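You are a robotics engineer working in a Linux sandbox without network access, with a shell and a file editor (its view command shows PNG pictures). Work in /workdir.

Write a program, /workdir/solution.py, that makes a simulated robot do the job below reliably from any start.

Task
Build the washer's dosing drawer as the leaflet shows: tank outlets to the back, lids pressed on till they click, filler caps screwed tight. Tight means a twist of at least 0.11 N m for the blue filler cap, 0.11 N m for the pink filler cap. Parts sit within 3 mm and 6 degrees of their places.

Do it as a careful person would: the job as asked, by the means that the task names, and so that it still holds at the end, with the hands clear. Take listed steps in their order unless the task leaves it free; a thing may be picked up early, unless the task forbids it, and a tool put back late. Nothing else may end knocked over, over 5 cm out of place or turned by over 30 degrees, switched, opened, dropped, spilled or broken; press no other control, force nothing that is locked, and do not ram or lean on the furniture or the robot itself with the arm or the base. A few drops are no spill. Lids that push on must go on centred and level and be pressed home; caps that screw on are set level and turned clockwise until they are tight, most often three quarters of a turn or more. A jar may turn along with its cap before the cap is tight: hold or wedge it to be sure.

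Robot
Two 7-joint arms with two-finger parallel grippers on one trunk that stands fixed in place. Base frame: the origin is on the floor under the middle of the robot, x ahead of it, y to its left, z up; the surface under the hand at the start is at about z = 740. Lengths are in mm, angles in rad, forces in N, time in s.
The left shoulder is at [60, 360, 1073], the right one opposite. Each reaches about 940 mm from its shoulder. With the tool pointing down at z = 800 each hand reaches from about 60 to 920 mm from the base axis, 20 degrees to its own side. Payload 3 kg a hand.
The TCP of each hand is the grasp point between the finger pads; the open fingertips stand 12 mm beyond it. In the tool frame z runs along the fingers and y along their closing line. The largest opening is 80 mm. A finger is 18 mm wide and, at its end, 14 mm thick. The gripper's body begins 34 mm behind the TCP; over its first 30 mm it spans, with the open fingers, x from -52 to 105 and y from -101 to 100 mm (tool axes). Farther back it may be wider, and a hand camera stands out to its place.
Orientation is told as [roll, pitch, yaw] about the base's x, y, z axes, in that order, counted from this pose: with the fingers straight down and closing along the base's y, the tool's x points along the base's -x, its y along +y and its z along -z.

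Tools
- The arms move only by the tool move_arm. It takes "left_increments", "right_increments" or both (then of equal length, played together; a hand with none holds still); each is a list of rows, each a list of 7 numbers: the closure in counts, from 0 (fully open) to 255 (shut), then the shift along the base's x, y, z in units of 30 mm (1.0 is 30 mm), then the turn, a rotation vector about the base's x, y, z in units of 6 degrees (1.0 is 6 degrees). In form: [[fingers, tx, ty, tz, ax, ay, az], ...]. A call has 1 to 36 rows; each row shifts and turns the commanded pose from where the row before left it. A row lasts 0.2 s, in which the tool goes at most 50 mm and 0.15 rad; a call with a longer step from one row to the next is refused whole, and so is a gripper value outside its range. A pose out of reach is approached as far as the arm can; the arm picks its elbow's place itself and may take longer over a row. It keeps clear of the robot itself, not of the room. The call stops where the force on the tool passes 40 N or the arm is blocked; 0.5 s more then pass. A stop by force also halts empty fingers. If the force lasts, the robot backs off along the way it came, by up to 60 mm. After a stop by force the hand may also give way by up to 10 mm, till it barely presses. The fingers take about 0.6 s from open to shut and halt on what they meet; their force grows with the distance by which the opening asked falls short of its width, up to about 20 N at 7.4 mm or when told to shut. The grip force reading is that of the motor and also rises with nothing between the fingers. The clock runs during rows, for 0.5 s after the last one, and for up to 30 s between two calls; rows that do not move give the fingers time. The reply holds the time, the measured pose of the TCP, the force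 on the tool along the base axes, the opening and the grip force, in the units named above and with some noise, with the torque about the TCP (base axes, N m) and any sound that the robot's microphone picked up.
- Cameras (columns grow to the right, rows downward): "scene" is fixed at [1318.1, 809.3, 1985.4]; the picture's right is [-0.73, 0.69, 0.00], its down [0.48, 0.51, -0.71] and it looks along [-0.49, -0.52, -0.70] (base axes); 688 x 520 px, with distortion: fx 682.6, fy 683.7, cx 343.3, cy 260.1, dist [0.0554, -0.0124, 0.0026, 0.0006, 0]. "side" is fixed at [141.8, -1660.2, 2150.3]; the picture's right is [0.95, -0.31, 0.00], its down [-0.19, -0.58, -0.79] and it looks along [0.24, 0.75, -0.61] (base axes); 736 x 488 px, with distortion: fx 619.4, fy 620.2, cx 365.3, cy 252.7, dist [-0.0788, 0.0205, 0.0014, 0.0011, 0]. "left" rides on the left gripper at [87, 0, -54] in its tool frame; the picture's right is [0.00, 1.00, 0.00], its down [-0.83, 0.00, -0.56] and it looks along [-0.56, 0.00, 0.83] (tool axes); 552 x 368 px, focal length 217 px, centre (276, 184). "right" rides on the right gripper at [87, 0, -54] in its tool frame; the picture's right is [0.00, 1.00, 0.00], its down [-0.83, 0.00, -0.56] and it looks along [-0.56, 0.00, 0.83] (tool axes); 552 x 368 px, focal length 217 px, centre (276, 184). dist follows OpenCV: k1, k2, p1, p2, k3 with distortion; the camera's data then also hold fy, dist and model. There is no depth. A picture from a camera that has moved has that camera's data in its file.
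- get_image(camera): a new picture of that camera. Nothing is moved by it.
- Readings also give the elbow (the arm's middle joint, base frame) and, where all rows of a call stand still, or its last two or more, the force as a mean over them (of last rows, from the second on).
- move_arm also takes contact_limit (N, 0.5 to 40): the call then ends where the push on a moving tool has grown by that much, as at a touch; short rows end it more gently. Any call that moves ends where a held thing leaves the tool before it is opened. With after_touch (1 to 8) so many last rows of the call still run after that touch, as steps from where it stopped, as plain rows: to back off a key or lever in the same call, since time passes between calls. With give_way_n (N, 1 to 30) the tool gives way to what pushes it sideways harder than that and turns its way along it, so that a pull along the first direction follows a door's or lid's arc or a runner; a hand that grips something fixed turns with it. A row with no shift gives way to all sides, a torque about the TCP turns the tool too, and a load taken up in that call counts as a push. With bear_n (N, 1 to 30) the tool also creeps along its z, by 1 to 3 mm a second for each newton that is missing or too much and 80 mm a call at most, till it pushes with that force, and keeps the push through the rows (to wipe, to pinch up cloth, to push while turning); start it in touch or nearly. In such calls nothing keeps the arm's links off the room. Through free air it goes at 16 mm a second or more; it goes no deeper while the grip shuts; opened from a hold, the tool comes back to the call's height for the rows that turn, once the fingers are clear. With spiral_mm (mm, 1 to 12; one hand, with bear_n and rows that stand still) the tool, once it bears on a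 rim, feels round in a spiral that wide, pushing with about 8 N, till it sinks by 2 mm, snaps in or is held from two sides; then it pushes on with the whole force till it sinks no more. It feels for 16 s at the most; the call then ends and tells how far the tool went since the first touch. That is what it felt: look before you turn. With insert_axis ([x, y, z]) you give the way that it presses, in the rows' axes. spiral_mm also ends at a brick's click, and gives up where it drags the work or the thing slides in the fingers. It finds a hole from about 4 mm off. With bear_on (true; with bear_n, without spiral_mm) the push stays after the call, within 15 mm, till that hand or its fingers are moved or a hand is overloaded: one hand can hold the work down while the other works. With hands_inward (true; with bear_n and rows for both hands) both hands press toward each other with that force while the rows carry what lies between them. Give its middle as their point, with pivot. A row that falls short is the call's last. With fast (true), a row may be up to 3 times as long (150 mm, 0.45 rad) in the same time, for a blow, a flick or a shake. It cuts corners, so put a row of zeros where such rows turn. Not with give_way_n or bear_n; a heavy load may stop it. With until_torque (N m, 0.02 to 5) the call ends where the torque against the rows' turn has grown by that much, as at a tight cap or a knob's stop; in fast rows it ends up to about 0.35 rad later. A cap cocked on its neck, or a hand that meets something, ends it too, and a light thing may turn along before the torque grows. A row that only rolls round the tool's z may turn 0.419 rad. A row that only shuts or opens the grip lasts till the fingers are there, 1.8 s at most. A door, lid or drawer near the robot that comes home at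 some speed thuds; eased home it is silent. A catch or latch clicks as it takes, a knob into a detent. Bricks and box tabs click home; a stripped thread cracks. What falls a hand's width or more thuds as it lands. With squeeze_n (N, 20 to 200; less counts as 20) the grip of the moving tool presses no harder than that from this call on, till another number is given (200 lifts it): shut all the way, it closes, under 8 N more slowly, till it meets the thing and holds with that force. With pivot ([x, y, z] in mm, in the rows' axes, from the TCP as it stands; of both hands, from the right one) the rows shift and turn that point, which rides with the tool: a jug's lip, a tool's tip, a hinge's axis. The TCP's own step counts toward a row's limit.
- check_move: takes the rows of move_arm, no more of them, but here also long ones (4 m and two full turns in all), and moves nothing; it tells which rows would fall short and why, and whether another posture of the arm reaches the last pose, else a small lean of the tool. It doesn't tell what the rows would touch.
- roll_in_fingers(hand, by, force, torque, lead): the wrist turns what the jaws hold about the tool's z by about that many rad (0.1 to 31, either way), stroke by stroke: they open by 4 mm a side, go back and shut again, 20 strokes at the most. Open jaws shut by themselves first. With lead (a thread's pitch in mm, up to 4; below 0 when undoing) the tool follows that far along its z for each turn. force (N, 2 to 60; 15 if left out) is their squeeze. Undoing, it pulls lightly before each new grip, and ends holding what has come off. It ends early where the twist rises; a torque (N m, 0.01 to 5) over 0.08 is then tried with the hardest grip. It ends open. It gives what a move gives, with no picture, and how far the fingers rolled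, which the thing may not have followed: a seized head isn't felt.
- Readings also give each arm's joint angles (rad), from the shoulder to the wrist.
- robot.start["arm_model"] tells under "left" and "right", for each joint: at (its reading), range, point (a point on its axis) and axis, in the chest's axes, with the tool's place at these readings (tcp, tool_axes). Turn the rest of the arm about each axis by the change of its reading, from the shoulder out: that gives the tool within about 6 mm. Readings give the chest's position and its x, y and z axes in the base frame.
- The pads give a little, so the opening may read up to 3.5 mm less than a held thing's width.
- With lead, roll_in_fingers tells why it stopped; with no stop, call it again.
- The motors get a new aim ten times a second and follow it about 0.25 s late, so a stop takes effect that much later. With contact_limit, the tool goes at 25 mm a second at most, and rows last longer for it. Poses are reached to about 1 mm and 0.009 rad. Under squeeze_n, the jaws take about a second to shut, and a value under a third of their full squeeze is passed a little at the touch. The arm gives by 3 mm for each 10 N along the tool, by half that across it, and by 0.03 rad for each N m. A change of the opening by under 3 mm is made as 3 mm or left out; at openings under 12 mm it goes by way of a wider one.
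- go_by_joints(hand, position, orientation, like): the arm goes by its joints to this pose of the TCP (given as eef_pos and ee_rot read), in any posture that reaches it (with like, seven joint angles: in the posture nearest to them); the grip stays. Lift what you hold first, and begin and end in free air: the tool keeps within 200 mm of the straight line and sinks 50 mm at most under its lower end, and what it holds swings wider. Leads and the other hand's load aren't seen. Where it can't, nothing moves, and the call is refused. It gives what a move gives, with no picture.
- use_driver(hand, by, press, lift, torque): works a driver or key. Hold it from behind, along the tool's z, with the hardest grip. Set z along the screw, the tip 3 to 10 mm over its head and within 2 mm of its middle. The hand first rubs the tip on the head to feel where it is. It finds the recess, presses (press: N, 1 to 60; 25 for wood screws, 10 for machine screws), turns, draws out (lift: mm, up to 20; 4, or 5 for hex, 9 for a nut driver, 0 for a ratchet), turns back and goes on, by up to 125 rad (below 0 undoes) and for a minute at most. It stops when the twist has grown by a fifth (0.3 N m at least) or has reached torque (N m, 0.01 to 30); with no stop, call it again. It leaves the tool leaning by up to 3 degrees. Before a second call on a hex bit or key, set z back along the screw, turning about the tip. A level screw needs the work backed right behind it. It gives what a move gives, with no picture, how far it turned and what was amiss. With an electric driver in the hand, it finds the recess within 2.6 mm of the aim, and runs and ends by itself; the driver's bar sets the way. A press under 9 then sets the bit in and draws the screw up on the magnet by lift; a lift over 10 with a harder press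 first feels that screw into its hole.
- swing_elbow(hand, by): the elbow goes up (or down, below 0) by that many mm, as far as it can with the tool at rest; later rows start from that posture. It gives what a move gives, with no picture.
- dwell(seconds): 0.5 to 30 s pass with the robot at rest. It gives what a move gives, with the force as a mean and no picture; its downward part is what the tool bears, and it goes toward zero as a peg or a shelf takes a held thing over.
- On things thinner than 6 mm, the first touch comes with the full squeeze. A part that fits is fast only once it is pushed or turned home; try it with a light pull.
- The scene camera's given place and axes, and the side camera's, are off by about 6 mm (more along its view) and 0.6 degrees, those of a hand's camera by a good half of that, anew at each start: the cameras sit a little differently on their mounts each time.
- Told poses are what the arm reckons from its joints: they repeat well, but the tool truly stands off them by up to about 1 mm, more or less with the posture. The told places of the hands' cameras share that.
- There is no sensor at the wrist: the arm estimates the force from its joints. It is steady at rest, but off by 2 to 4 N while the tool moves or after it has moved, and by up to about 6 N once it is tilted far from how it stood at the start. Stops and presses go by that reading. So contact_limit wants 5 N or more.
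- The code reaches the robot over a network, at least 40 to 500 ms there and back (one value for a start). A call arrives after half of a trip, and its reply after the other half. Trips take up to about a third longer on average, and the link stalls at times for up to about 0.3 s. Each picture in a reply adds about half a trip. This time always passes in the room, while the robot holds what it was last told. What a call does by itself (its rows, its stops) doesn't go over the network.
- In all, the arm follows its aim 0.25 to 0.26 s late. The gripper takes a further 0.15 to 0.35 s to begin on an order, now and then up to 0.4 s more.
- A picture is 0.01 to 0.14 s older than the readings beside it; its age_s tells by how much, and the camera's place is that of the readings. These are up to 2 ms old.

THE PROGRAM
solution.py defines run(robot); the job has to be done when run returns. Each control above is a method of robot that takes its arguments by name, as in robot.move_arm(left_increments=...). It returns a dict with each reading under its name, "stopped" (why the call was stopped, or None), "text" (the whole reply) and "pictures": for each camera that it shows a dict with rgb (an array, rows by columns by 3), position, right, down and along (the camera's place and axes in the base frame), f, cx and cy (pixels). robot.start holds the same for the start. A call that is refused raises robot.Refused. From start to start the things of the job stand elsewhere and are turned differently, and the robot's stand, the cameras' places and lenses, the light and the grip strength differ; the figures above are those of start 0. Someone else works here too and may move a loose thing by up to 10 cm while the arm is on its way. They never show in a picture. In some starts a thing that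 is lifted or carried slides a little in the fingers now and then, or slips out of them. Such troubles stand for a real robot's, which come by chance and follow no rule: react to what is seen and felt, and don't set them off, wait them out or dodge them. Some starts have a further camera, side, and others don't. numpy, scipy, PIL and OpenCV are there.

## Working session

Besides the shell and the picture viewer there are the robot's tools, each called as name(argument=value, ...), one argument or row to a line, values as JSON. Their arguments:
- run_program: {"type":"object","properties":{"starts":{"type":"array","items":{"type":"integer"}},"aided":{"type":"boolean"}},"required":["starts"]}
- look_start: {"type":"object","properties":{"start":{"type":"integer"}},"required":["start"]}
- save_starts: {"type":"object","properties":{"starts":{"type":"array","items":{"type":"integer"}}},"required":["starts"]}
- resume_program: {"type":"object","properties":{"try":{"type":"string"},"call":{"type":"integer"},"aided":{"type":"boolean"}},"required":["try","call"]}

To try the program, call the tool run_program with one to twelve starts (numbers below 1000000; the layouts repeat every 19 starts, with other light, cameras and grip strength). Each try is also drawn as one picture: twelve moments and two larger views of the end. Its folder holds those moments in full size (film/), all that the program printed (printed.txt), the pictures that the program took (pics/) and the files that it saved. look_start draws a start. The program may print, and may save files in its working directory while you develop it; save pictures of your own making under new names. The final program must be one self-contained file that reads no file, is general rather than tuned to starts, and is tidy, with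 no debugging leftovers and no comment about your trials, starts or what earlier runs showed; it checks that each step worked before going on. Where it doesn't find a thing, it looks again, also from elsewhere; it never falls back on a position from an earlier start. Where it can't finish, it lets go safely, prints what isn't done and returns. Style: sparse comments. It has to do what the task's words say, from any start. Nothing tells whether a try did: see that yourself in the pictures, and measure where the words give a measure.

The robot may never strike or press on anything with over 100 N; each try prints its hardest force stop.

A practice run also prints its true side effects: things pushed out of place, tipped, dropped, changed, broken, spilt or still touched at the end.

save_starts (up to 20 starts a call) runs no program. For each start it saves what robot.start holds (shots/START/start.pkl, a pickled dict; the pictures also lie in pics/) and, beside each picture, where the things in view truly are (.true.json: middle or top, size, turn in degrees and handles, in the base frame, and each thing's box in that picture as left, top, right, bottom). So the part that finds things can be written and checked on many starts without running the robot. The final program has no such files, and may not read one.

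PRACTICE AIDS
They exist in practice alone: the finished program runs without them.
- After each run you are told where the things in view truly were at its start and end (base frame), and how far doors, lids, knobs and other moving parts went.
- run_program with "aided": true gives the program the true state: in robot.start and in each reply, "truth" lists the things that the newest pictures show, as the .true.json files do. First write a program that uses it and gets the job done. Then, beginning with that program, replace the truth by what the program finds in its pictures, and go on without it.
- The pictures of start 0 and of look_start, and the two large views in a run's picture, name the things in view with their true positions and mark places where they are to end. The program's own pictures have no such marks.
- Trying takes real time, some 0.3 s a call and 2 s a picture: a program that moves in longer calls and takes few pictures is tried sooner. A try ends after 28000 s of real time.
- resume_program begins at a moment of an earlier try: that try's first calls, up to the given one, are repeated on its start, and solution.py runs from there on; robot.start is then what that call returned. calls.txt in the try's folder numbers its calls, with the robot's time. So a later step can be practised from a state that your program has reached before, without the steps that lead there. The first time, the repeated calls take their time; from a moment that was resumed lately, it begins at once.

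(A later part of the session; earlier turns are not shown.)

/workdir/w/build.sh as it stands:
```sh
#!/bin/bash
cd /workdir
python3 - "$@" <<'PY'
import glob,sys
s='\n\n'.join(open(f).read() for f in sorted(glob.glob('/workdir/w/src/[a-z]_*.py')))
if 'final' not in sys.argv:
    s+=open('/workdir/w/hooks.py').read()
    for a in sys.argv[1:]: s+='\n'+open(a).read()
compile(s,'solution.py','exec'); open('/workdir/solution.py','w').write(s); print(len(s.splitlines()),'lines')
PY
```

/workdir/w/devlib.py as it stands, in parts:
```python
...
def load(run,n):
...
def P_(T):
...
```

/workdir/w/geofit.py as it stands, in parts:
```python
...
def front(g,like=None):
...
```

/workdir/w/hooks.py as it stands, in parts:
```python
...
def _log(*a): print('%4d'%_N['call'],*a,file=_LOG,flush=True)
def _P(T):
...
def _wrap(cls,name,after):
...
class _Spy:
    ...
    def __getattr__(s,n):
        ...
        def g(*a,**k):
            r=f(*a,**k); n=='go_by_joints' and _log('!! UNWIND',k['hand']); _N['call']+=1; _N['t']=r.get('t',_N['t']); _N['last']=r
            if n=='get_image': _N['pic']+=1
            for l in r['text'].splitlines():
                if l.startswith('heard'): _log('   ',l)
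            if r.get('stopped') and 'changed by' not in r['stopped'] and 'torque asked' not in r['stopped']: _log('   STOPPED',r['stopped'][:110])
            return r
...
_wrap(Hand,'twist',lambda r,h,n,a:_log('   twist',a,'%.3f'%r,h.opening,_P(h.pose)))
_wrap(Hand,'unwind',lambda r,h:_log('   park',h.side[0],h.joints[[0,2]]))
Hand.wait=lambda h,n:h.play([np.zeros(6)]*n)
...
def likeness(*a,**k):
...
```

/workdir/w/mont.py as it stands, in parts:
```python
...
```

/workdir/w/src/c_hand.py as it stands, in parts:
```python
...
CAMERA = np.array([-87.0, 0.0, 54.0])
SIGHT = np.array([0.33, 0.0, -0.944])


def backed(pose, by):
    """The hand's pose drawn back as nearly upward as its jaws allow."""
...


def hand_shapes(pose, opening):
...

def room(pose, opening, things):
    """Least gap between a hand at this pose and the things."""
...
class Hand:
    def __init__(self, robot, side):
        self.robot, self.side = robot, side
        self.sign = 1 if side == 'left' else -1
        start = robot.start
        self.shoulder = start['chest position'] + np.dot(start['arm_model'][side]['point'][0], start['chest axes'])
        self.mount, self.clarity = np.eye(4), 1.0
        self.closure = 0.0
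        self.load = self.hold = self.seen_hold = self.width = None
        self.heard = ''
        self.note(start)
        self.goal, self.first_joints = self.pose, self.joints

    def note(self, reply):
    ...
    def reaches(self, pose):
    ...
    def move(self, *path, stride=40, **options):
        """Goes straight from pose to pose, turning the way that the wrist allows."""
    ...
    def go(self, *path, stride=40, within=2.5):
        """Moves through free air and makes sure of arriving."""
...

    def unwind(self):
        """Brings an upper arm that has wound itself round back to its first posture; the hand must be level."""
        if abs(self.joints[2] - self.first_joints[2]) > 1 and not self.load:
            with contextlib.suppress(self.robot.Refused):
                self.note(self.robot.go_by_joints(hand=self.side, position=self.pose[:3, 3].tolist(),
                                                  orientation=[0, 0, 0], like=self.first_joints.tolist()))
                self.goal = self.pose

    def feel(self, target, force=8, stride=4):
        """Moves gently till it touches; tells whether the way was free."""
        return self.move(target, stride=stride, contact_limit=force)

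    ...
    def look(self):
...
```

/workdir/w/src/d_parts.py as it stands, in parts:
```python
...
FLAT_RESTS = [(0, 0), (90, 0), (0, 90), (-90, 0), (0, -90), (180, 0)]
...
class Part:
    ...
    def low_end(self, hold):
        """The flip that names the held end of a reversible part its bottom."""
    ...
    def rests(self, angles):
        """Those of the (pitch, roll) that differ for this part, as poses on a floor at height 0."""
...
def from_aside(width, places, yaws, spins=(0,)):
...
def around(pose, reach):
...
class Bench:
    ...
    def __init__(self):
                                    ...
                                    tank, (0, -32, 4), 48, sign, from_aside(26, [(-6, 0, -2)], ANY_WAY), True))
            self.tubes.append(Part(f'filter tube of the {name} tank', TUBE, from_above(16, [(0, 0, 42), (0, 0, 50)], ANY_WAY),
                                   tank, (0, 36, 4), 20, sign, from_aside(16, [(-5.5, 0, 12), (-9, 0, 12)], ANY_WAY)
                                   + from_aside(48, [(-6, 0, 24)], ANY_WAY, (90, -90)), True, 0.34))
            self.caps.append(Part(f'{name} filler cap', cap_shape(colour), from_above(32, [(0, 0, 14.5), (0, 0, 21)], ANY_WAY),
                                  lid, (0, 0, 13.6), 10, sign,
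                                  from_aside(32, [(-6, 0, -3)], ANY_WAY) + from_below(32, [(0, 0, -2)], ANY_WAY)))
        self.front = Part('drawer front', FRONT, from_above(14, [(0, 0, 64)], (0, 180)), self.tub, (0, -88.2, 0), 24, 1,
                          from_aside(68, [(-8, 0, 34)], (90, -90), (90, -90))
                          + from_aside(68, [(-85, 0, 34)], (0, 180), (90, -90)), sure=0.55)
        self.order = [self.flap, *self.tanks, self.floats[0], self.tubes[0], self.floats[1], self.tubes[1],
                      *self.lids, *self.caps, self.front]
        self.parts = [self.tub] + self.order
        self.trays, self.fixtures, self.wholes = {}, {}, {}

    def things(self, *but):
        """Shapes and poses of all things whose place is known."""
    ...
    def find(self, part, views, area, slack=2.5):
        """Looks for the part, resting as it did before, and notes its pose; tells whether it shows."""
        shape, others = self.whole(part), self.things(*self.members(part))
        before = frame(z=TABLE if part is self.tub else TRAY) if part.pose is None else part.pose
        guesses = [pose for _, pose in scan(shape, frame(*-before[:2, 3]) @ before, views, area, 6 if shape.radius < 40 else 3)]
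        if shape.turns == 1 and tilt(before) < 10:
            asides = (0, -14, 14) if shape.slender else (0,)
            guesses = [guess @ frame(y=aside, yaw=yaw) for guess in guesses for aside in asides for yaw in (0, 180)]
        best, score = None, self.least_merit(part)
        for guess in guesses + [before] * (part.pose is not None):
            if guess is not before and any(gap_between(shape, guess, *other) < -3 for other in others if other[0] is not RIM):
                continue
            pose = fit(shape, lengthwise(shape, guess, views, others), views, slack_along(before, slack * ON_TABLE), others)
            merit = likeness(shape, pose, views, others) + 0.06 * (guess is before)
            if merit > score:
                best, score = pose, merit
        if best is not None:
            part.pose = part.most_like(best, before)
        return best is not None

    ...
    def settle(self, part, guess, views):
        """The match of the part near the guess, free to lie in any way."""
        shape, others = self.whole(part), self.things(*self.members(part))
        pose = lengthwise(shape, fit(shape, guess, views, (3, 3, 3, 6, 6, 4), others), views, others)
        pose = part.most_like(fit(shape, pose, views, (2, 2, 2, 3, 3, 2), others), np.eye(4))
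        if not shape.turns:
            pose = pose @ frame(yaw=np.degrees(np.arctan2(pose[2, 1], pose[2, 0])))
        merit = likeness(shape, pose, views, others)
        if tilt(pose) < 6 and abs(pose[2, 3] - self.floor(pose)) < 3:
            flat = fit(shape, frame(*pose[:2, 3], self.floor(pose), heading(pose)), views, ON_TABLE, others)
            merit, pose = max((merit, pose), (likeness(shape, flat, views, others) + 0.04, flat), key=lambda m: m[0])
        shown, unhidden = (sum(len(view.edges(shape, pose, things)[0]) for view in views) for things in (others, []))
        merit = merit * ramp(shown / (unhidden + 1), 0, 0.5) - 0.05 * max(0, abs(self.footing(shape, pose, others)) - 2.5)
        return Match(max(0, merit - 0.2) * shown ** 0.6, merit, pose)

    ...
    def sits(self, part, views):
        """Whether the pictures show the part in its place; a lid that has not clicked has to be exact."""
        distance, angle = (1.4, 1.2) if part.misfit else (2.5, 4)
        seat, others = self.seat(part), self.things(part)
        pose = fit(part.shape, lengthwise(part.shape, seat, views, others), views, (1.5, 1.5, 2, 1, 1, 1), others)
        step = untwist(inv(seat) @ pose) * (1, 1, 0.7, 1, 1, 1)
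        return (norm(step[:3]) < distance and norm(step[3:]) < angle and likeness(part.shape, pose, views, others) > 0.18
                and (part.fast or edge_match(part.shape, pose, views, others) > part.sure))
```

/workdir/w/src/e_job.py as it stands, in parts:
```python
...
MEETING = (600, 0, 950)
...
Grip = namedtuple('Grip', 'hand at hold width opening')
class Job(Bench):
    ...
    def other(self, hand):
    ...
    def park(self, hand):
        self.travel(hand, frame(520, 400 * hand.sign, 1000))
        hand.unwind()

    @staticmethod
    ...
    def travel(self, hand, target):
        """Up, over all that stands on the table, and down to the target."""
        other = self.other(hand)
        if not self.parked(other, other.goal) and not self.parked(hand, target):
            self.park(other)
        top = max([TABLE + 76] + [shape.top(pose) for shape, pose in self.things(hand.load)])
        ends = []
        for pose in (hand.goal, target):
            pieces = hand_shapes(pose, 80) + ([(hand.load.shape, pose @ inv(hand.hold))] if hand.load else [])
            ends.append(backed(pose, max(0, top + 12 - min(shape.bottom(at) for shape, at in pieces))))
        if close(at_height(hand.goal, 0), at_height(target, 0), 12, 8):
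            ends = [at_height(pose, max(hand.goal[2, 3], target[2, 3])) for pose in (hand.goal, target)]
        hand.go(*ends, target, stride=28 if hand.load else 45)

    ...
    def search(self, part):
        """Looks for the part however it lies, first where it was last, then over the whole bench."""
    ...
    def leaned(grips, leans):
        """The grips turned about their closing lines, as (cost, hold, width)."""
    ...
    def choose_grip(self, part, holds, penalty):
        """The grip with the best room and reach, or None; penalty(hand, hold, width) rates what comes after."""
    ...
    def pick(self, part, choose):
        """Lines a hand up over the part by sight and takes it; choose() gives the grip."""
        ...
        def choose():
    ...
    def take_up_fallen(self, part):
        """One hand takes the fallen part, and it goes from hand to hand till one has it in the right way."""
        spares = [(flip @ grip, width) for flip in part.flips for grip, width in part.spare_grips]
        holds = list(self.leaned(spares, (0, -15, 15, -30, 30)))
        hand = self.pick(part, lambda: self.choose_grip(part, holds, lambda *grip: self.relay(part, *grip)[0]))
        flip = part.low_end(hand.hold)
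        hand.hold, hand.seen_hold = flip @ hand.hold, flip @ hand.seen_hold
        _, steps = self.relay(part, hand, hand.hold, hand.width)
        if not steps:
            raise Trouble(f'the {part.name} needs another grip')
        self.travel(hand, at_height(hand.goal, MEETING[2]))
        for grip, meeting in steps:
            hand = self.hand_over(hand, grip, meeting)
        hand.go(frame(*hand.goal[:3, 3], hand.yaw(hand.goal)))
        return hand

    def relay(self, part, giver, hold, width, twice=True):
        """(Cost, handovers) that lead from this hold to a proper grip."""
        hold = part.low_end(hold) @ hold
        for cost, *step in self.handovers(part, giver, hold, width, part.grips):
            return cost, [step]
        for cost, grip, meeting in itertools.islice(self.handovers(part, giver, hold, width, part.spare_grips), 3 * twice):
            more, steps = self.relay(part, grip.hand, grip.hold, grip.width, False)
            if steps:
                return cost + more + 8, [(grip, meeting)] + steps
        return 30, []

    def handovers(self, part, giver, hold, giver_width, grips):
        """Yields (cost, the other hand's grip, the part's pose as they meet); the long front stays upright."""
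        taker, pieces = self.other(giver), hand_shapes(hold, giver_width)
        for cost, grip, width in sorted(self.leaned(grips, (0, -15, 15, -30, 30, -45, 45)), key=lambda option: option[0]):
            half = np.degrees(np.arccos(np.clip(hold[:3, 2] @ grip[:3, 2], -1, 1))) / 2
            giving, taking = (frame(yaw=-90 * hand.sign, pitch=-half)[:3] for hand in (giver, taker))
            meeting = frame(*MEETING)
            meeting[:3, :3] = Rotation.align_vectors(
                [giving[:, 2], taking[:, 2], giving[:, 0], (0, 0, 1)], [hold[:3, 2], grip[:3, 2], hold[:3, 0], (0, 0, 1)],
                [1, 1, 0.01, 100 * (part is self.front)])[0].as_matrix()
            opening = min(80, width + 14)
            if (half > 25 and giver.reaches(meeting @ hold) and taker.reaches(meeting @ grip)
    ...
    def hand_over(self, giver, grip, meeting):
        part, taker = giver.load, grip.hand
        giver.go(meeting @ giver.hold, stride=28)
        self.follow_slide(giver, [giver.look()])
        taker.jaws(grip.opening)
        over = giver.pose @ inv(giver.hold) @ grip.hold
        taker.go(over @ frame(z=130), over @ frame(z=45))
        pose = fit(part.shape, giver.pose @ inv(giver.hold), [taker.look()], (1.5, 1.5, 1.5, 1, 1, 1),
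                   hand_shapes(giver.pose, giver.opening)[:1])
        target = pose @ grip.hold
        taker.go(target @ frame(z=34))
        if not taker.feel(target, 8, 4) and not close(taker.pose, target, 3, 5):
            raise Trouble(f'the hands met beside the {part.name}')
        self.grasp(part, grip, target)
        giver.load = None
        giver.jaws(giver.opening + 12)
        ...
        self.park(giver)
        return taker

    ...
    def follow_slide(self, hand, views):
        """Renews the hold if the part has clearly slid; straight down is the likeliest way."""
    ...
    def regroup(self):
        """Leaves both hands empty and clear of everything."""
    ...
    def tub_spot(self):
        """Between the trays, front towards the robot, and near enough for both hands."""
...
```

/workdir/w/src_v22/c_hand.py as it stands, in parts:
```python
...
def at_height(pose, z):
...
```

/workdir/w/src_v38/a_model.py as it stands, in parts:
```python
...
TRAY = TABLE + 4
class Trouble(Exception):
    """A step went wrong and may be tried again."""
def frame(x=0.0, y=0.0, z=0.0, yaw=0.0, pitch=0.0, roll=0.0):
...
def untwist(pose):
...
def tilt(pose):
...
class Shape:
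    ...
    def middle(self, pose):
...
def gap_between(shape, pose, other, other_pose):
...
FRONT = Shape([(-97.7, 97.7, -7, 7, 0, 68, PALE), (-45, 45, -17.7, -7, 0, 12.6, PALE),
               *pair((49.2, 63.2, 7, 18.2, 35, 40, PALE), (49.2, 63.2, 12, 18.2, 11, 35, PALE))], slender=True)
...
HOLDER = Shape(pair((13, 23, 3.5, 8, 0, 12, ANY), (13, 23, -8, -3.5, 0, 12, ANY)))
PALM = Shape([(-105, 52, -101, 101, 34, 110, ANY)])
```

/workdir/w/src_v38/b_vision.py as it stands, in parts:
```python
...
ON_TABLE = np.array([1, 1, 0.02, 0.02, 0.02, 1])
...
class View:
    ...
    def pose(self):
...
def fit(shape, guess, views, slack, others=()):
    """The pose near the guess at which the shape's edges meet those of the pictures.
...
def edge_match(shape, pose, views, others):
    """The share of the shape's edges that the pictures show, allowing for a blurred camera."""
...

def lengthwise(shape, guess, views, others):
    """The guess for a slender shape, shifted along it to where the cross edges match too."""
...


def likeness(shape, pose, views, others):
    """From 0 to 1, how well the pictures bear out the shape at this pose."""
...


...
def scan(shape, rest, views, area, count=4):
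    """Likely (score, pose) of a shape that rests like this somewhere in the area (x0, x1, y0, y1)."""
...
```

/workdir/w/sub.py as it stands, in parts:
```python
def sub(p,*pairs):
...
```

```bash
cd /workdir/w; cat > mkresume.py <<'E'
"""usage: mkresume.py RUN START CALL LAST_DONE_INDEX shaken -> /tmp/res.py"""
import sys,glob,pickle,re,numpy as np
run,start,call,ndone,shaken=map(int,sys.argv[1:6])
D=f'/workdir/runs/{run:03d}_start{start}'
pics=[int(m[2]) for m in (re.match(r'\s*(\d+)\s+pic (\d+)',l) for l in open(D+'/log.txt')) if m and int(m[1])<=call]
mount={}
for n in pics:
    d=pickle.load(open(f'{D}/v{n:03d}.pkl','rb')); mount[d['side']]=(d['mount'].tolist(),float(d['clarity']))
st=pickle.load(open('/workdir/shots/0/start.pkl','rb'))
L=lambda T:None if T is None else np.asarray(T).tolist()
import json
am=json.loads(json.dumps(st['arm_model'],default=lambda a:np.asarray(a).tolist()))
S=dict(mount=mount,trays={k:L(v) for k,v in d['trays'].items()},holder=L(d['holder']),parts=[L(v[0]) for v in d['parts'].values()],am=am,
  j={s:L(st[s+'_joint angles']) for s in ('left','right')})
open('/tmp/res.py','w').write(f'''
_S={S!r}
_init1=Job.__init__
def _i2(J,r):
    r.start=dict(r.start); r.start.setdefault('arm_model',_S['am']); r.start['stopped']=None
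    _init1(J,r)
Job.__init__=_i2
def _gb(J):
    for h in J.hands:
        h.mount,h.clarity=np.array(_S['mount'][h.side][0]),_S['mount'][h.side][1]; h.first_joints=np.array(_S['j'][h.side])
    J.trays={{k:np.array(v) for k,v in _S['trays'].items()}}; J.fixtures[HOLDER]=np.array(_S['holder'])
    for i,(p,T) in enumerate(zip(J.parts,_S['parts'])):
        p.pose=np.array(T); p.seated=p.done=i<{ndone}; p.fast=p.done and p in J.lids+J.caps
    if {shaken}:
        J.regroup(); J.search(J.parts[{ndone}])
Job.get_bearings=_gb
''')
E
python3 - <<'E'
import pickle
st=pickle.load(open('/workdir/shots/0/start.pkl','rb'))
import numpy as np; np.set_printoptions(suppress=True,precision=3,linewidth=200)
for s in ('left','right'):
  for k,v in st['arm_model'][s].items(): print(s,k,np.round(np.array(v,float),3).tolist())
E
```

```text
left at [0.212, 0.084, 0.113, 1.987, -0.01, 1.071, 0.33]
left range [[-2.862, 2.862], [-1.728, 1.728], [-2.862, 2.862], [0.105, 3.037], [-2.862, 2.862], [-0.576, 3.124], [-3.648, 2.077]]
left point [[60.0, 360.0, 0.0], [60.0, 360.0, 0.0], [85.8, 354.5, 314.9], [163.7, 328.1, 308.1], [520.2, 206.9, 196.5], [520.2, 206.9, 196.5], [603.5, 178.4, 89.5]]
left axis [[0.0, 0.0, -1.0], [0.21, 0.978, 0.0], [-0.082, 0.018, -0.996], [0.319, 0.948, -0.009], [-0.83, 0.284, 0.479], [0.324, 0.946, -0.0], [-0.0, 0.0, 1.0]]
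left slides [0.0, 0.0, 0.0, 0.0, 0.0, 0.0, 0.0]
left tcp [603.5, 178.3, -10.5]
left tool_axes [[-1.0, -0.0, -0.0], [-0.0, 1.0, -0.0], [0.0, -0.0, -1.0]]
right at [0.067, 0.113, 0.03, 2.071, -0.003, 0.958, 0.098]
right range [[-2.862, 2.862], [-1.728, 1.728], [-2.862, 2.862], [0.105, 3.037], [-2.862, 2.862], [-0.576, 3.124], [-3.648, 2.077]]
right point [[60.0, -360.0, 0.0], [60.0, -360.0, 0.0], [95.6, -357.6, 314.0], [177.2, -349.6, 304.7], [537.0, -314.1, 151.2], [537.0, -314.1, 151.2], [624.5, -305.3, 44.2]]
right axis [[0.0, 0.0, 1.0], [-0.067, 0.998, 0.0], [0.113, 0.008, 0.994], [-0.097, 0.995, 0.003], [0.814, 0.081, -0.575], [-0.099, 0.995, 0.001], [0.0, 0.001, -1.0]]
right slides [0.0, 0.0, 0.0, 0.0, 0.0, 0.0, 0.0]
right tcp [624.5, -305.3, -55.8]
right tool_axes [[-1.0, -0.0, 0.0], [-0.0, 1.0, 0.001], [0.0, 0.001, -1.0]]
```

```bash
cd /workdir/w; cp -r src src_v53; export OMP_NUM_THREADS=1; cat > /tmp/plan.py <<'E'
exec(open('/workdir/w/devlib.py').read())
J,h,v=load((53,36),7+7)
J.tub.pose=J.tub_spot()
for p in J.order: p.pose=None
J.fixtures={}
for p in (J.flap,J.tanks[0],J.floats[0],J.tubes[0],J.lids[0],J.caps[0],J.front):
  for rest in p.rests(FLAT_RESTS)[1:]:
    out=[]
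    for xy in ((700,330),(810,360),(560,-250)):
      for yaw in (0,45,90,180,-90):
        p.pose=frame(*xy,744,yaw)@rest
        p.pose=frame(*(np.array(xy)-p.shape.middle(p.pose)[:2]))@p.pose
        res=[]
        def pk(part,choose):
            g=choose(); 
            if not g: res.append('-')
            else:
                r=J.relay(part,g.hand,g.hold,g.width)
                res.append(str(len(r[1])) if isinstance(r[1],list) else '1' if r[1] else '0')
            raise Trouble()
        J.pick=pk
        try: J.take_up_fallen(p)
        except Trouble: pass
        out+=res
      out.append(' ')
    print(p.name[:12].ljust(12),untwist(rest)[3:].round(),''.join(out),flush=True)
    p.pose=None
E
time python3 /tmp/plan.py
```

```text
gel flap     [ 0. 90.  0.] ----- ----- ----- 
gel flap     [90.  0.  0.] 11111 11111 11111 
blue tank    [ 0. 90.  0.] 11111 11111 11111 
blue tank    [90.  0.  0.] ----- ----- ----- 
blue tank    [  0. -90.   0.] 11111 11111 11111 
blue tank    [-90.   0.   0.] ----- ----- ----- 
blue tank    [  0. 180.   0.] 11111 11111 11111 
float of the [ 0. 90.  0.] 11111 11111 11111 
filter tube  [ 0. 90.  0.] 11111 11111 11111 
blue lid     [ 0. 90.  0.] ----- ----- ----- 
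blue lid     [90.  0.  0.] ----- ----- ----- 
blue lid     [  0. 180.   0.] 11111 11111 11111 
blue filler  [ 0. 90.  0.] 11111 11101 11111 
blue filler  [  0. 180.   0.] 11111 11111 11111 
drawer front [ 0. 90.  0.] 11111 11111 11111 
drawer front [90.  0.  0.] 22222 22222 22222 
drawer front [  0. -90.   0.] 11111 11111 11111 
drawer front [-90.   0.   0.] 22222 22222 22222 
drawer front [  0. 180.   0.] ----- ----- ----- 
real	9m39.045s
user	9m32.668s
sys	0m0.113s
```

```bash
cd /workdir/w; export OMP_NUM_THREADS=1; cat > /tmp/e.py <<'E'
exec(open('/workdir/w/sub.py').read())
sub('src/d_parts.py',
("""from_aside(68, [(-8, 0, 34)], (90, -90), (90, -90))
""","""from_aside(68, [(x, y, 34) for x in (-3, -8) for y in (-76, 76)], (90, -90), (90, -90))
"""))
s=open('/workdir/w/src/c_hand.py').read()
a=s.index("    def unwind(self):"); b=s.index("    def feel(self,")
s=s[:a]+'''    def swing(self, pose):
        """Rises and goes by the joints, to the posture most like the first one; for wide turns."""
        self.move(at_height(self.goal, HIGH), stride=28)
        angles = Rotation.from_matrix(pose[:3, :3]).as_euler('xyz')
        self.note(self.robot.go_by_joints(hand=self.side, position=pose[:3, 3].tolist(),
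                                          orientation=angles.tolist(), like=self.first_joints.tolist()))
        self.goal = self.pose
        self.go(pose)

'''+s[b:]
s=s.replace("SIGHT = np.array([0.33, 0.0, -0.944])\n","SIGHT = np.array([0.33, 0.0, -0.944])\nHIGH = 1070\n")
open('/workdir/w/src/c_hand.py','w').write(s)
s=open('/workdir/w/src/e_job.py').read()
a=s.index("        hand = self.pick(part, lambda: self.choose_grip(part, holds, lambda *grip"); b=s.index("        self.follow_slide(giver, [giver.look()])")
s=s[:a]+'''        hand = self.pick(part, lambda: self.choose_grip(part, holds, lambda *grip: self.relay(part, *grip)[0]))
        flip = part.low_end(hand.hold)
        hand.hold, hand.seen_hold = flip @ hand.hold, flip @ hand.seen_hold
        _, grip, meeting = self.relay(part, hand, hand.hold, hand.width)
        if not grip:
            raise Trouble(f'the {part.name} needs another grip')
        return self.hand_over(hand, grip, meeting)

    def relay(self, part, giver, hold, giver_width):
        """(Cost, the other hand's grip, the part's pose as they meet); the long front stays upright."""
        hold = part.low_end(hold) @ hold
        taker, pieces = self.other(giver), hand_shapes(hold, giver_width)
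        grips = self.leaned(part.grips, (0, -15, 15, -30, 30, -45, 45))
        for cost, grip, width in sorted(grips, key=lambda option: option[0]):
            half = np.degrees(np.arccos(np.clip(hold[:3, 2] @ grip[:3, 2], -1, 1))) / 2
            giving, taking = (frame(yaw=-90 * hand.sign, pitch=-half)[:3] for hand in (giver, taker))
            meeting = frame(*MEETING)
            meeting[:3, :3] = Rotation.align_vectors(
                [giving[:, 2], taking[:, 2], giving[:, 0], (0, 0, 1)],
                [hold[:3, 2], grip[:3, 2], hold[:3, 0], (0, 0, 1)],
                [1, 1, 0.01, 100 * (part is self.front)])[0].as_matrix()
            opening = min(80, width + 14)
            if (half > 25 and giver.reaches(meeting @ hold) and taker.reaches(meeting @ grip)
                    and room(grip, opening, pieces) > 4 and gap_between(PALM, grip, part.shape, np.eye(4)) > 3):
                return cost / 2, Grip(taker, grip, grip, width, opening), meeting
        return 30, None, None

    def hand_over(self, giver, grip, meeting):
        part, taker = giver.load, grip.hand
        giver.go(backed(giver.goal, 50), stride=28)
        for hand, hold in ((taker, grip.hold), (giver, giver.hold)):
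            hand.swing(at_height(frame(y=250 * hand.sign) @ meeting @ hold, HIGH))
        giver.go(meeting @ giver.hold, stride=28)
'''+s[b:]
open('/workdir/w/src/e_job.py','w').write(s)
sub('src/e_job.py',
("One hand takes the fallen part, and it goes from hand to hand till one has it in the right way.","One hand takes the fallen part and turns it so that the other can take it in the right way."),
("""        self.travel(hand, frame(520, 400 * hand.sign, 1000))
        hand.unwind()
""","""        self.travel(hand, hand.home)
        if abs(hand.joints[2] - hand.first_joints[2]) > 1:
            hand.swing(hand.home)
"""),
("""            self.park(other)
""","""            self.park(other)
        if tilt(hand.goal) > 60:
            hand.swing(at_height(hand.home, HIGH))
"""))
sub('src/c_hand.py',
("""        self.mount, self.clarity = np.eye(4), 1.0
""","""        self.home = frame(520, 400 * self.sign, 1000)
        self.mount, self.clarity = np.eye(4), 1.0
"""))
sub('hooks.py',
("_wrap(Hand,'unwind',lambda r,h:_log('   park',h.side[0],h.joints[[0,2]]))","_wrap(Job,'park',lambda r,J,h:_log('   park',h.side[0],h.joints[[0,2]]))\n_wrap(Hand,'swing',lambda r,h,p:_log('!! SWING',h.side[0],_P(h.pose),h.joints,_N['t']))"),
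(" n=='go_by_joints' and _log('!! UNWIND',k['hand']);",""))
E
python3 /tmp/e.py; sed -e 's/for p in (J.flap.*/for p in (J.front,):/' -e 's/for yaw in (0,45,90,180,-90)/for yaw in (0,90,-90)/' -e 's/res.append(str.*/res.append("%s %s %s | "%(g.hand.side[0],P_(g.hold),P_(r[1].hold) if r[1] else None))/' -e 's/(700,330),(810,360),(560,-250)/(810,360),/' /tmp/plan.py > /tmp/plan2.py; time python3 /tmp/plan2.py
```

```text
drawer front [ 0. 90.  0.] l (-85.0 0.0 34.0 y-90.0 t90.0,-0.0) (0.0 0.0 64.0 y180.0) | l (-85.0 0.0 34.0 y-90.0 t90.0,-0.0) (0.0 0.0 64.0 y180.0) | l (-85.0 0.0 34.0 y90.0 t-90.0,-0.0) (0.0 0.0 64.0 y180.0) |  
drawer front [90.  0.  0.] l (-82.0 5.9 34.0 y30.0 t-90.0,-0.0) (3.1 -0.0 65.9 y180.0 t0.0,-15.0) | l (82.0 10.9 34.0 y150.0 t90.0,-0.0) (-3.1 0.0 65.9 y0.0 t0.0,-15.0) | l (-82.0 10.9 34.0 y30.0 t-90.0,-0.0) (3.1 -0.0 65.9 y180.0 t0.0,-15.0) |  
drawer front [  0. -90.   0.] l (85.0 -0.0 34.0 y-90.0 t-90.0,-0.0) (0.0 0.0 64.0 y0.0) | l (85.0 -0.0 34.0 y-90.0 t-90.0,-0.0) (0.0 0.0 64.0 y0.0) | l (85.0 -0.0 34.0 y90.0 t90.0,-0.0) (0.0 0.0 64.0 y0.0) |  
drawer front [-90.   0.   0.] l (-82.0 -5.9 34.0 y-30.0 t90.0,-0.0) (3.1 -0.0 65.9 y180.0 t0.0,-15.0) | l (82.0 -10.9 34.0 y-150.0 t-90.0,-0.0) (-3.1 0.0 65.9 y0.0 t0.0,-15.0) | l (-82.0 -10.9 34.0 y-30.0 t90.0,-0.0) (3.1 -0.0 65.9 y180.0 t0.0,-15.0) |  
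drawer front [  0. 180.   0.] --- 
real	0m5.766s
user	0m5.656s
sys	0m0.060s
```

```bash
cd /workdir/w; python3 mkresume.py 53 36 338 12 1; ./build.sh /tmp/res.py
```

```text
1681 lines
```

resume_program(
  try="053_start36",
  call=338,
)

```text
start 36: the program ran to its end; ended at 1020 s after 116 calls; force stops 0; side effects: none; picture: runs/054_start36/film.png
truly, at the start (base frame, mm): drawer tub middle [775.0, 57.0, 758.0], turned 32.0 degrees; blue tank middle [684.0, 288.0, 774.0], turned -92.0 degrees; filter tube middle [630.0, 456.0, 768.0], turned -92.0 degrees; level float middle [687.0, 450.0, 752.0], turned -92.0 degrees; pink tank middle [683.0, -135.0, 774.0], turned -91.0 degrees; filter tube middle [620.0, -300.0, 768.0], turned -91.0 degrees; level float middle [677.0, -297.0, 752.0], turned -91.0 degrees; gel flap middle [801.0, -155.0, 768.0], turned -91.0 degrees; drawer front middle [811.0, 360.0, 779.0], turned -92.0 degrees; blue tank lid middle [680.0, 374.0, 755.0], turned -92.0 degrees; blue filler cap middle [750.0, 447.0, 751.0], turned -92.0 degrees; pink tank lid middle [674.0, -221.0, 755.0], turned -91.0 degrees; pink filler cap middle [744.0, -287.0, 751.0], turned -118.0 degrees; detergent parts tray middle [722.0, 364.0, 746.0], turned -92.0 degrees; softener parts tray middle [716.0, -214.0, 748.0], turned -91.0 degrees
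truly, at the end (base frame, mm): drawer tub middle [656.0, 75.0, 758.0], turned -92.0 degrees; blue tank middle [671.0, 136.0, 774.0], turned -93.0 degrees; filter tube middle [699.0, 134.0, 772.0], turned -126.0 degrees; level float middle [631.0, 138.0, 756.0], turned -141.0 degrees; pink tank middle [666.0, 14.0, 774.0], turned -93.0 degrees; filter tube middle [695.0, 13.0, 772.0], turned -51.0 degrees; level float middle [627.0, 16.0, 756.0], turned -85.0 degrees; gel flap middle [642.0, 75.0, 768.0], turned -92.0 degrees; drawer front middle [572.0, 78.0, 776.0], turned -92.0 degrees; blue tank lid middle [664.0, 136.0, 811.0], turned -93.0 degrees; blue filler cap middle [664.0, 136.0, 820.0], turned 69.0 degrees; pink tank lid middle [659.0, 14.0, 811.0], turned -92.0 degrees; pink filler cap middle [659.0, 14.0, 820.0], turned 75.0 degrees; detergent parts tray middle [722.0, 364.0, 746.0], turned -92.0 degrees; softener parts tray middle [716.0, -214.0, 748.0], turned -91.0 degrees
truly, parts that move: green mailer left front ear turns from 90 (shut) to 0 (open) degrees: -0 at the start, -0 to -0 on the way, -0 at the end; green mailer front wall turns from 90 (shut) to 0 (open) degrees: 0 at the start, 0 to 0 on the way, 0 at the end; green mailer right front ear turns from 90 (shut) to 0 (open) degrees: -0 at the start, -0 to -0 on the way, -0 at the end
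Setback: the drawer front needs another grip.
Setback: the drawer front needs another grip.
The drawer is built.
t 1019.7 calls 116 pics 30 cpu 150
```

```bash
cd /workdir/w; L=../runs/054_start36/log.txt; grep -v " pic \| find \(blue\|pink\|tub\)\| park\|trace" $L | cut -c1-150 | head -70
```

```text
  10   sits drawer front False
  16  FOUND drawer front (810.2 355.7 761.1 y-89.8 t-89.0,0.0) 0.52
  16   grip drawer front None
  16   grip drawer front l (843.9 431.8 769.7 y-89.8 t1.0,0.0) hold (-76.0 -8.0 34.0 y0.0 t90.0,-0.0) 80
  19   find drawer front True (809.7 354.6 761.1 y-89.7 t-89.0,0.0) 0.47/0.35 [7]
  22    play l 7 [8] (843.8 430.9 769.6 y-89.8 t0.9,0.2) e [ 0.6  0.2 -0.1]
  23    shut 69.6 (843.5 431.1 768.9 y-89.8 t0.9,0.1)
  24   pick ok ['drawer front'] t=806
  24 !! take_up_fallen Trouble the drawer front needs another grip
  28    play l 33 [8] (661.7 -135.3 769.0 y-90.4 t0.0,-0.3) e [1.1 0.1 5.6] F [0.1 1.4 7. ]
  28    play l 0 [8] (661.7 -135.3 769.0 y-90.4 t0.0,-0.3) e [1.1 0.1 5.6] F [0.1 1.4 7. ]
  29    play l 1  (661.7 -135.2 769.1 y-90.4) e [1.1 0.2 5.7]
  30   put_down ok [] t=827
  38   sits drawer front False
  44  FOUND drawer front (627.4 -211.2 761.1 y-90.1 t-89.5,-0.1) 0.61
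  44   grip drawer front None
  44   grip drawer front r (661.2 -293.3 772.4 y90.1 t-0.5,-30.0) hold (82.0 -10.9 34.0 y-150.0 t-90.0,-0.0) 80
  47   find drawer front True (627.2 -208.9 761.1 y-90.4 t-89.5,-0.0) 0.58/0.44 [15]
  50    play r 7 [8] (659.5 -290.8 772.1 y89.8 t-0.5,-30.1) e [-1.   0.3 -0.2]
  51    shut 69.6 (660.0 -290.8 771.5 y89.7 t-0.6,-30.0)
  52   pick ok ['drawer front'] t=874
  56 !! SWING l (597.5 253.0 1070.2 y-41.7 t-0.4,-15.7) [ 0.9 -0.1 -0.7  2.3  0.1  0.8 -0.6] 881.2
  59 !! SWING r (653.7 -311.9 1069.9 y168.6 t-89.5,0.2) [-1.5  1.6  1.6  2.1  0.   0.7 -3.2] 889.1
  61    SLIDE drawer front (65.7 34.0 -49.6 y149.9 t-77.9,-45.1) -> (67.6 34.1 -47.7 y149.5 t-78.2,-45.2)
  66    play l 9 [8] (600.6 -0.2 1015.0 y-42.0 t-0.3,-14.8) e [ 0.7 -0.2 -0.1]
  67    shut 13.7 (600.6 -0.2 1015.1 y-42.0 t-0.3,-14.8)
  73 !! SWING r (519.9 -399.9 1069.8 y-0.2) [-0.1 -0.3  0.1  2.4  0.   1.  -0.1] 913.0
  74   take_up_fallen ok ['drawer front'] t=914
  74 !! place Trouble the drawer front needs another grip
  78    play l 32 [8] (626.3 -209.8 810.4 y-90.2 t0.1,-14.8) e [ 0.3 -0.8  6.4] F [-2.3  2.1  9.9]
  78    play l 0 [8] (626.3 -209.8 810.4 y-90.2 t0.1,-14.8) e [ 0.3 -0.8  6.4] F [-2.3  2.1  9.9]
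  79    play l 1  (626.4 -209.9 810.4 y-90.2 t0.1,-14.8) e [ 0.4 -0.9  6.4]
  80   put_down ok [] t=930
  88   sits drawer front False
  94  FOUND drawer front (626.3 -209.7 744.0 y-89.7) 0.70
  94   grip drawer front r (626.3 -209.7 808.0 y90.3) hold (0.0 0.0 64.0 y180.0) 28
  97   find drawer front True (626.6 -209.1 744.0 y-89.7) 0.72/0.56 [26]
 100    play r 7 [8] (626.8 -209.4 807.0 y90.2 t-0.3,-0.1) e [ 0.2 -0.3 -1. ]
 101    shut 14.1 (626.8 -209.3 807.1 y90.2 t-0.3,-0.1)
 102   pick ok ['drawer front'] t=980
 104   sight drawer front seat (572.5 79.1 740.0 y-92.3)
 107    play r 12 [8] (572.9 78.9 804.3 y87.7 t0.0,-0.3) STOP
 107   place ok ['drawer front'] t=993
 111   sits drawer front True [-0.2 -1.1  1.3  0.6  0.2  0.1] 0.66
 111  mount ok ['drawer front'] t=997
 114   sits gel flap True [ 0.2  0.4  0.2 -0.1  0.1  0.1] 0.46
 114   sits blue lid True [-0.1  0.3 -0.4  0.  -0.2 -0.3] 0.83
 114   sits pink lid True [ 0.1  0.5 -0.8  0.2  0.3  0.1] 0.84
 114   sits blue filler cap True [ 0.   0.4  0.5  0.2  0.1 -0. ] 0.49
 114   sits pink filler cap True [0.1 0.3 0.4 0.  0.1 0. ] 0.59
 114   sits drawer front True [ 0.5 -0.5  1.3  1.   0.2  0.4] 0.76
```

```bash
cd /workdir/w; export OMP_NUM_THREADS=1; grep "find drawer front" ../runs/053_start36/log.txt | head -1; cat > /tmp/t1.py <<'E'
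exec(open('/workdir/w/devlib.py').read())
J,h,v=load((53,36),63); views=[v]; p=J.front; before=p.pose; others=J.things(p)
gs=[g for s,g in scan(FRONT,frame(z=TRAY),views,around(before,115),3)]
for g0 in gs+[before]:
  for a in (0,-14,14):
    out=[]
    for y in (0,180):
      g=g0@frame(y=a,yaw=y)
      T=fit(FRONT,lengthwise(FRONT,g,views,others),views,1.5*ON_TABLE,others); out.append(P_(T)+' %.2f'%likeness(FRONT,T,views,others))
    print(P_(g0),a,*out)
for x in (811,812,813,814):
    T=frame(x,360,744,-92.3); print(x,likeness(FRONT,T,views,others))
E
python3 /tmp/t1.py
```

```text
  14   find drawer front True (815.0 360.5 744.0 y-92.5) 0.53/0.37 [1, 2, 3, 4, 5, 6]
(826.0 374.5 744.0 y-92.4) 0 (828.2 398.9 744.0 y-92.7) 0.42 (828.1 397.9 744.0 y87.2) 0.34
(826.0 374.5 744.0 y-92.4) -14 (813.3 373.5 744.0 y-92.5) 0.44 (814.4 396.4 744.0 y87.6) 0.49
(826.0 374.5 744.0 y-92.4) 14 (840.5 375.3 744.0 y-93.3) 0.20 (840.7 398.7 744.0 y87.3) 0.19
(823.0 350.5 744.0 y-95.2) 0 (826.8 371.1 744.0 y-92.7) 0.39 (823.2 355.1 744.0 y84.9) 0.29
(823.0 350.5 744.0 y-95.2) -14 (812.9 361.0 744.0 y-92.5) 0.57 (813.5 375.8 744.0 y87.5) 0.41
(823.0 350.5 744.0 y-95.2) 14 (837.2 370.9 744.0 y-93.1) 0.21 (837.8 369.7 744.0 y81.0) 0.13
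(799.0 359.5 744.0 y88.3) 0 (799.0 360.0 744.0 y87.5) 0.18 (799.6 378.8 744.0 y-92.4) 0.21
(799.0 359.5 744.0 y88.3) -14 (813.7 380.7 744.0 y87.6) 0.45 (812.9 360.9 744.0 y-92.4) 0.59
(799.0 359.5 744.0 y88.3) 14 (783.5 343.3 744.0 y87.9) 0.15 (783.8 382.8 744.0 y-92.4) 0.27
(815.0 360.5 744.0 y-92.5) 0 (812.9 352.4 744.0 y-92.2) 0.43 (813.9 383.9 744.0 y87.5) 0.47
(815.0 360.5 744.0 y-92.5) -14 (799.0 361.1 744.0 y-92.5) 0.21 (805.3 379.0 744.0 y91.0) 0.27
(815.0 360.5 744.0 y-92.5) 14 (827.0 371.6 744.0 y-92.6) 0.41 (826.0 350.7 744.0 y87.4) 0.29
811 0.2762692717091721
812 0.35192785659934933
813 0.535868586268737
814 0.31419007882472527
```

```bash
cd /workdir/w; export OMP_NUM_THREADS=1; cat > /tmp/t2.py <<'E'
exec(open('/workdir/w/devlib.py').read())
import re
for D in sorted(glob.glob('/workdir/runs/038_*')+glob.glob('/workdir/runs/053_*')):
    run=(int(D[-11:-8]),int(D[-2:])); last=0; out=[]
    for l in open(D+'/log.txt'):
        m=re.search(r' pic (\d+)',l)
        if m: last=int(m[1])
        if sys.argv[1]=='find' and 'find drawer front' in l and ', ' not in l.split('[')[-1]:
            J,h,v=load(run,last); b=J.front.pose
            if tilt(b)>10: continue
            r=J.find(J.front,[v],around(b,115),1.5); out.append('%s %s %.2f'%(r,untwist(inv(b)@J.front.pose)[[0,1,5]].round(0),likeness(FRONT,J.front.pose,[v],J.things(J.front))))
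        if sys.argv[1]=='sits' and 'sits drawer front' in l:
            J,h,v=load(run,last)
            if not J.front.seated: continue
            J.find(J.tub,[v],around(J.tub.pose,115),2); out.append(str(int(J.sits(J.front,[v]))))
    print(run,*out,flush=True)
E
python3 /tmp/t2.py sits > /tmp/old.txt; cat > /tmp/e.py <<'E'
exec(open('/workdir/w/sub.py').read())
s=open('/workdir/w/src/b_vision.py').read()
a=s.index("def lengthwise("); b=s.index("def likeness(")
s=s[:a]+'''def locate(shape, guess, views, slack, others):
    """Like fit, but a slender shape is also shifted along itself to where its cross edges match."""
    pose = fit(shape, guess, views, slack, others)
    if shape.slender:
        shifted = [pose @ frame(x) for x in sorted(np.arange(-24, 25, 1.5), key=abs)]
        pose = fit(shape, max(shifted, key=lambda pose: edge_match(shape, pose, views, others)), views, slack, others)
    return pose


'''+s[b:]
open('/workdir/w/src/b_vision.py','w').write(s)
sub('src/d_parts.py',
("fit(shape, lengthwise(shape, guess, views, others), views, slack_along","locate(shape, guess, views, slack_along"),
("lengthwise(shape, fit(shape, guess, views, (3, 3, 3, 6, 6, 4), others), views, others)","locate(shape, guess, views, (3, 3, 3, 6, 6, 4), others)"),
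("fit(part.shape, lengthwise(part.shape, seat, views, others), views, (1.5","locate(part.shape, seat, views, (1.5"))
sub('src/e_job.py',
("self.relay(part, *grip)[0]","self.relay(part, *grip, 6)[0]"),
("self.relay(part, hand, hand.hold, hand.width)","self.relay(part, hand, hand.hold, hand.width, 2)"),
("def relay(self, part, giver, hold, giver_width):","def relay(self, part, giver, hold, giver_width, margin):"),
("room(grip, opening, pieces) > 4","room(grip, opening, pieces) > margin"))
E
python3 /tmp/e.py; grep -n lengthwise src/*; (python3 /tmp/t2.py sits > /tmp/new.txt &  python3 /tmp/t2.py find > /tmp/f.txt; wait); paste /tmp/old.txt /tmp/new.txt /tmp/f.txt
```

```text
(38, 29) 0 1 1	(38, 29) 0 1 1	(38, 29) True [ 0. -1.  0.] 0.61
(38, 30) 1 1	(38, 30) 1 1	(38, 30) True [ 0. -1.  0.] 0.62
(38, 31) 1 1	(38, 31) 1 1	(38, 31) True [ 0. -1.  0.] 0.53
(38, 32) 0 1 1	(38, 32) 1 0 1	(38, 32) True [1. 0. 0.] 0.56
(38, 33) 1 1	(38, 33) 1 1	(38, 33) True [ 1. -0.  0.] 0.68
(38, 34) 1 1	(38, 34) 1 1	(38, 34) True [ 0. -1.  0.] 0.58
(38, 35) 1 1	(38, 35) 1 1	(38, 35) True [ 2. -1.  0.] 0.61
(38, 36) 1 1	(38, 36) 1 1	(38, 36) True [ 1. -2.  0.] 0.59
(53, 32) 1 1	(53, 32) 1 1	(53, 32) True [ 0. -1. -0.] 0.59
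(53, 35) 1 0 0 1	(53, 35) 1 0 0 1	(53, 35) True [ 1. -1.  0.] 0.61 True [-4. -0. -0.] 0.60
(53, 36)	(53, 36)	(53, 36) True [-0. -2.  0.] 0.59 True [-56.  -1.  -1.] 0.50 True [ 2. -0.  0.] 0.55
```

```bash
cd /workdir/w; L=../runs/053_start32/log.txt; grep "mount ok" $L | tail -5; python3 mkresume.py 53 32 269 11 0; cat > /tmp/hard.py <<'E'
_j0=Hand.jaws
def _j1(h,o,**k):
    if k.get('squeeze_n')==23: k['squeeze_n']=55
    return _j0(h,o,**k)
Hand.jaws=_j1
E
./build.sh /tmp/res.py /tmp/hard.py; cat > caps.sh <<'E'
#!/bin/bash
# expected change of the caps' yaw if turned to the stop
for d in /workdir/runs/$(printf %03d $1)_*; do python3 - $d <<'P'
import re,sys
y=None;o=[]
for l in open(sys.argv[1]+'/log.txt'):
    m=re.search(r' y(-?[\d.]+)',l)
    if m and (' shut ' in l or ' play ' in l): y=float(m[1])
    if 'pick ok' in l: a=y
    if 'place ok' in l and 'cap' in l: o.append('%+.0f'%((y-a-540+180)%360-180))
print(sys.argv[1][-2:],*o,end=' | ')
P
done; echo
E
chmod +x caps.sh; ./caps.sh 53
```

```text
 196  mount ok ['blue lid'] t=405
 218  mount ok ['pink lid'] t=446
 269  mount ok ['blue filler cap'] t=574
 319  mount ok ['pink filler cap'] t=700
 337  mount ok ['drawer front'] t=743
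1688 lines
32 +151 +151 | 35 +165 +150 | 36 +164 -165 | 
```

resume_program(
  try="053_start32",
  call=269,
)

```text
start 32: the program ran to its end; ended at 760 s after 71 calls; force stops 0; side effects: none; picture: runs/055_start32/film.png
truly, at the start (base frame, mm): drawer tub middle [613.0, 14.0, 758.0], turned -142.0 degrees; blue tank middle [608.0, 253.0, 774.0], turned -88.0 degrees; filter tube middle [543.0, 417.0, 768.0], turned -88.0 degrees; level float middle [600.0, 415.0, 752.0], turned -88.0 degrees; pink tank middle [590.0, -192.0, 774.0], turned -90.0 degrees; filter tube middle [530.0, -358.0, 768.0], turned -90.0 degrees; level float middle [587.0, -354.0, 752.0], turned -90.0 degrees; gel flap middle [709.0, -210.0, 768.0], turned -90.0 degrees; drawer front middle [730.0, 335.0, 779.0], turned -88.0 degrees; blue tank lid middle [598.0, 339.0, 755.0], turned -88.0 degrees; blue filler cap middle [663.0, 417.0, 751.0], turned -88.0 degrees; pink tank lid middle [615.0, -293.0, 755.0], turned -95.0 degrees; pink filler cap middle [650.0, -354.0, 751.0], turned -90.0 degrees; detergent parts tray middle [640.0, 332.0, 746.0], turned -88.0 degrees; softener parts tray middle [625.0, -270.0, 748.0], turned -90.0 degrees
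truly, at the end (base frame, mm): drawer tub middle [569.0, 30.0, 758.0], turned -92.0 degrees; blue tank middle [584.0, 90.0, 774.0], turned -93.0 degrees; filter tube middle [613.0, 89.0, 772.0], turned -125.0 degrees; level float middle [546.0, 92.0, 756.0], turned -107.0 degrees; pink tank middle [579.0, -31.0, 774.0], turned -93.0 degrees; filter tube middle [608.0, -33.0, 772.0], turned -62.0 degrees; level float middle [540.0, -30.0, 756.0], turned -48.0 degrees; gel flap middle [555.0, 30.0, 768.0], turned -92.0 degrees; drawer front middle [485.0, 33.0, 776.0], turned -92.0 degrees; blue tank lid middle [577.0, 91.0, 811.0], turned -93.0 degrees; blue filler cap middle [577.0, 91.0, 820.0], turned 59.0 degrees; pink tank lid middle [572.0, -31.0, 812.0], turned -93.0 degrees; pink filler cap middle [572.0, -31.0, 821.0], turned 57.0 degrees; detergent parts tray middle [640.0, 332.0, 746.0], turned -88.0 degrees; softener parts tray middle [625.0, -270.0, 748.0], turned -90.0 degrees
The drawer is built.
t 760.1 calls 71 pics 9 cpu 26
```

```bash
cd /workdir/w; L=../runs/055_start32/log.txt; grep -v " pic \| park\|trace" $L | cut -c1-150 | head -40
```

```text
   0   grip pink filler cap r (651.9 -354.9 758.5 y60.0) hold (0.0 0.0 14.5 y60.0) 46
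   4   find pink filler cap True (650.8 -353.3 744.0 y-0.0) 0.73/0.31 [1]
   7    play r 7 [8] (651.5 -353.5 758.7 y59.9 t-0.3,-0.1) e [ 0.7 -0.2  0.2]
   8    shut 30.7 (651.4 -353.2 758.9 y60.2)
   9   pick ok ['pink filler cap'] t=592
  11   find tub True (578.2 31.4 740.2 y-88.9) 0.62/0.24 [3]
  11   sight pink filler cap seat (579.0 -29.2 814.2 y-88.9)
  14    play r 7 [8] (579.8 -29.1 833.5 y30.9 t-0.1,-0.4) STOP
  14   place ok ['pink filler cap'] t=607
  19    shut 0.0 (521.2 399.8 1000.5 y0.2)
  21    play l 10 [6] (532.1 108.8 827.7 y-89.0 t0.4,-48.0) STOP F [ 0.2 -3.4  3.2]
  22    play l 1  (534.3 108.0 827.4 y-89.1 t0.4,-48.3) e [ 2.2 -0.8  9.7] F [ 0.  -3.  26.7]
  24    play r 6 [8] (579.8 -29.1 834.9 y122.5) e [0.2 0.1 0.2]
  25    roll 8.308 (578.4 -30.2 833.4 y6.5) None
  33    twist 2 -0.085 44.2 (579.6 -28.4 831.6 y110.9)
  34    play r 1 [55] (579.1 -28.5 832.0 y110.5) e [-0.4 -0.1  0.4]
  34    shut 30.7 (579.1 -28.5 832.0 y110.5)
  41    twist 6 0.410 31.0 (579.4 -30.0 831.4 y11.6 t-0.4,-0.0)
  42    play r 1 [200] (579.8 -29.6 831.3 y11.7 t-0.5,-0.1) e [ 0.3 -1.2  0.2]
  45    play l 4  (529.1 183.2 898.7 y-88.9 t0.1,-47.8) e [ -3.4   0.6 -10.2]
  47   screw ok ['pink filler cap'] t=698
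  49   find tub True (574.6 28.4 740.2 y-92.1) 0.67/0.28 [4]
  49   sits pink filler cap True [-0.4 -0.1  0.7  0.  -0.1 -0. ] 0.62
  49  mount ok ['pink filler cap'] t=699
  49   grip drawer front l (731.7 334.8 808.0 y-88.3) hold (0.0 0.0 64.0 y0.0) 28
  53   find drawer front True (730.4 334.6 744.0 y-88.3) 0.56/0.48 [5]
  56    play l 7 [8] (730.3 334.9 807.1 y-88.3 t0.2,-0.3) e [-0.1  0.3 -0.9]
  57    shut 13.9 (730.3 334.6 807.6 y-88.3 t0.2,-0.3)
  58   pick ok ['drawer front'] t=724
  60   find tub True (574.0 29.7 740.2 y-92.5) 0.47/0.19 [7]
  60   sight drawer front seat (485.6 33.4 740.1 y-92.3)
  63    play l 11 [8] (486.3 32.6 804.6 y-92.0) STOP
  63   place ok ['drawer front'] t=738
  67   find tub True (574.0 30.0 740.2 y-92.6) 0.51/0.25 [8]
  67   sits drawer front True [ 0.6 -1.   1.6  0.7  0.   0.2] 0.67
  67  mount ok ['drawer front'] t=743
  69   find tub True (573.6 29.6 740.2 y-92.5) 0.50/0.29 [9]
  69   sits gel flap True [ 0.5  0.1 -0.6  0.   0.1  0.1] 0.42
  69   sits blue lid True [ 0.3 -0.1 -0.1 -0.3  0.3 -0.1] 0.83
  69   sits pink lid True [-0.2  0.5 -0.2  0.1  0.1 -0.8] 0.84
```

```bash
cd /workdir/w; L=../runs/038_start35/log.txt; grep "mount ok\|pop" $L | tail -7; c=$(grep "mount ok \['pink lid" $L | awk '{print $1}'); python3 mkresume.py 38 35 $c 10 0; ./build.sh /tmp/res.py /tmp/hard.py; echo $c
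```

```text
 173  mount ok ['filter tube of the pink tank'] t=309
 195  mount ok ['blue lid'] t=345
 217  mount ok ['pink lid'] t=381
 242     heard: pop
 250  mount ok ['blue filler cap'] t=487
 284  mount ok ['pink filler cap'] t=590
 304  mount ok ['drawer front'] t=627
1688 lines
217
```

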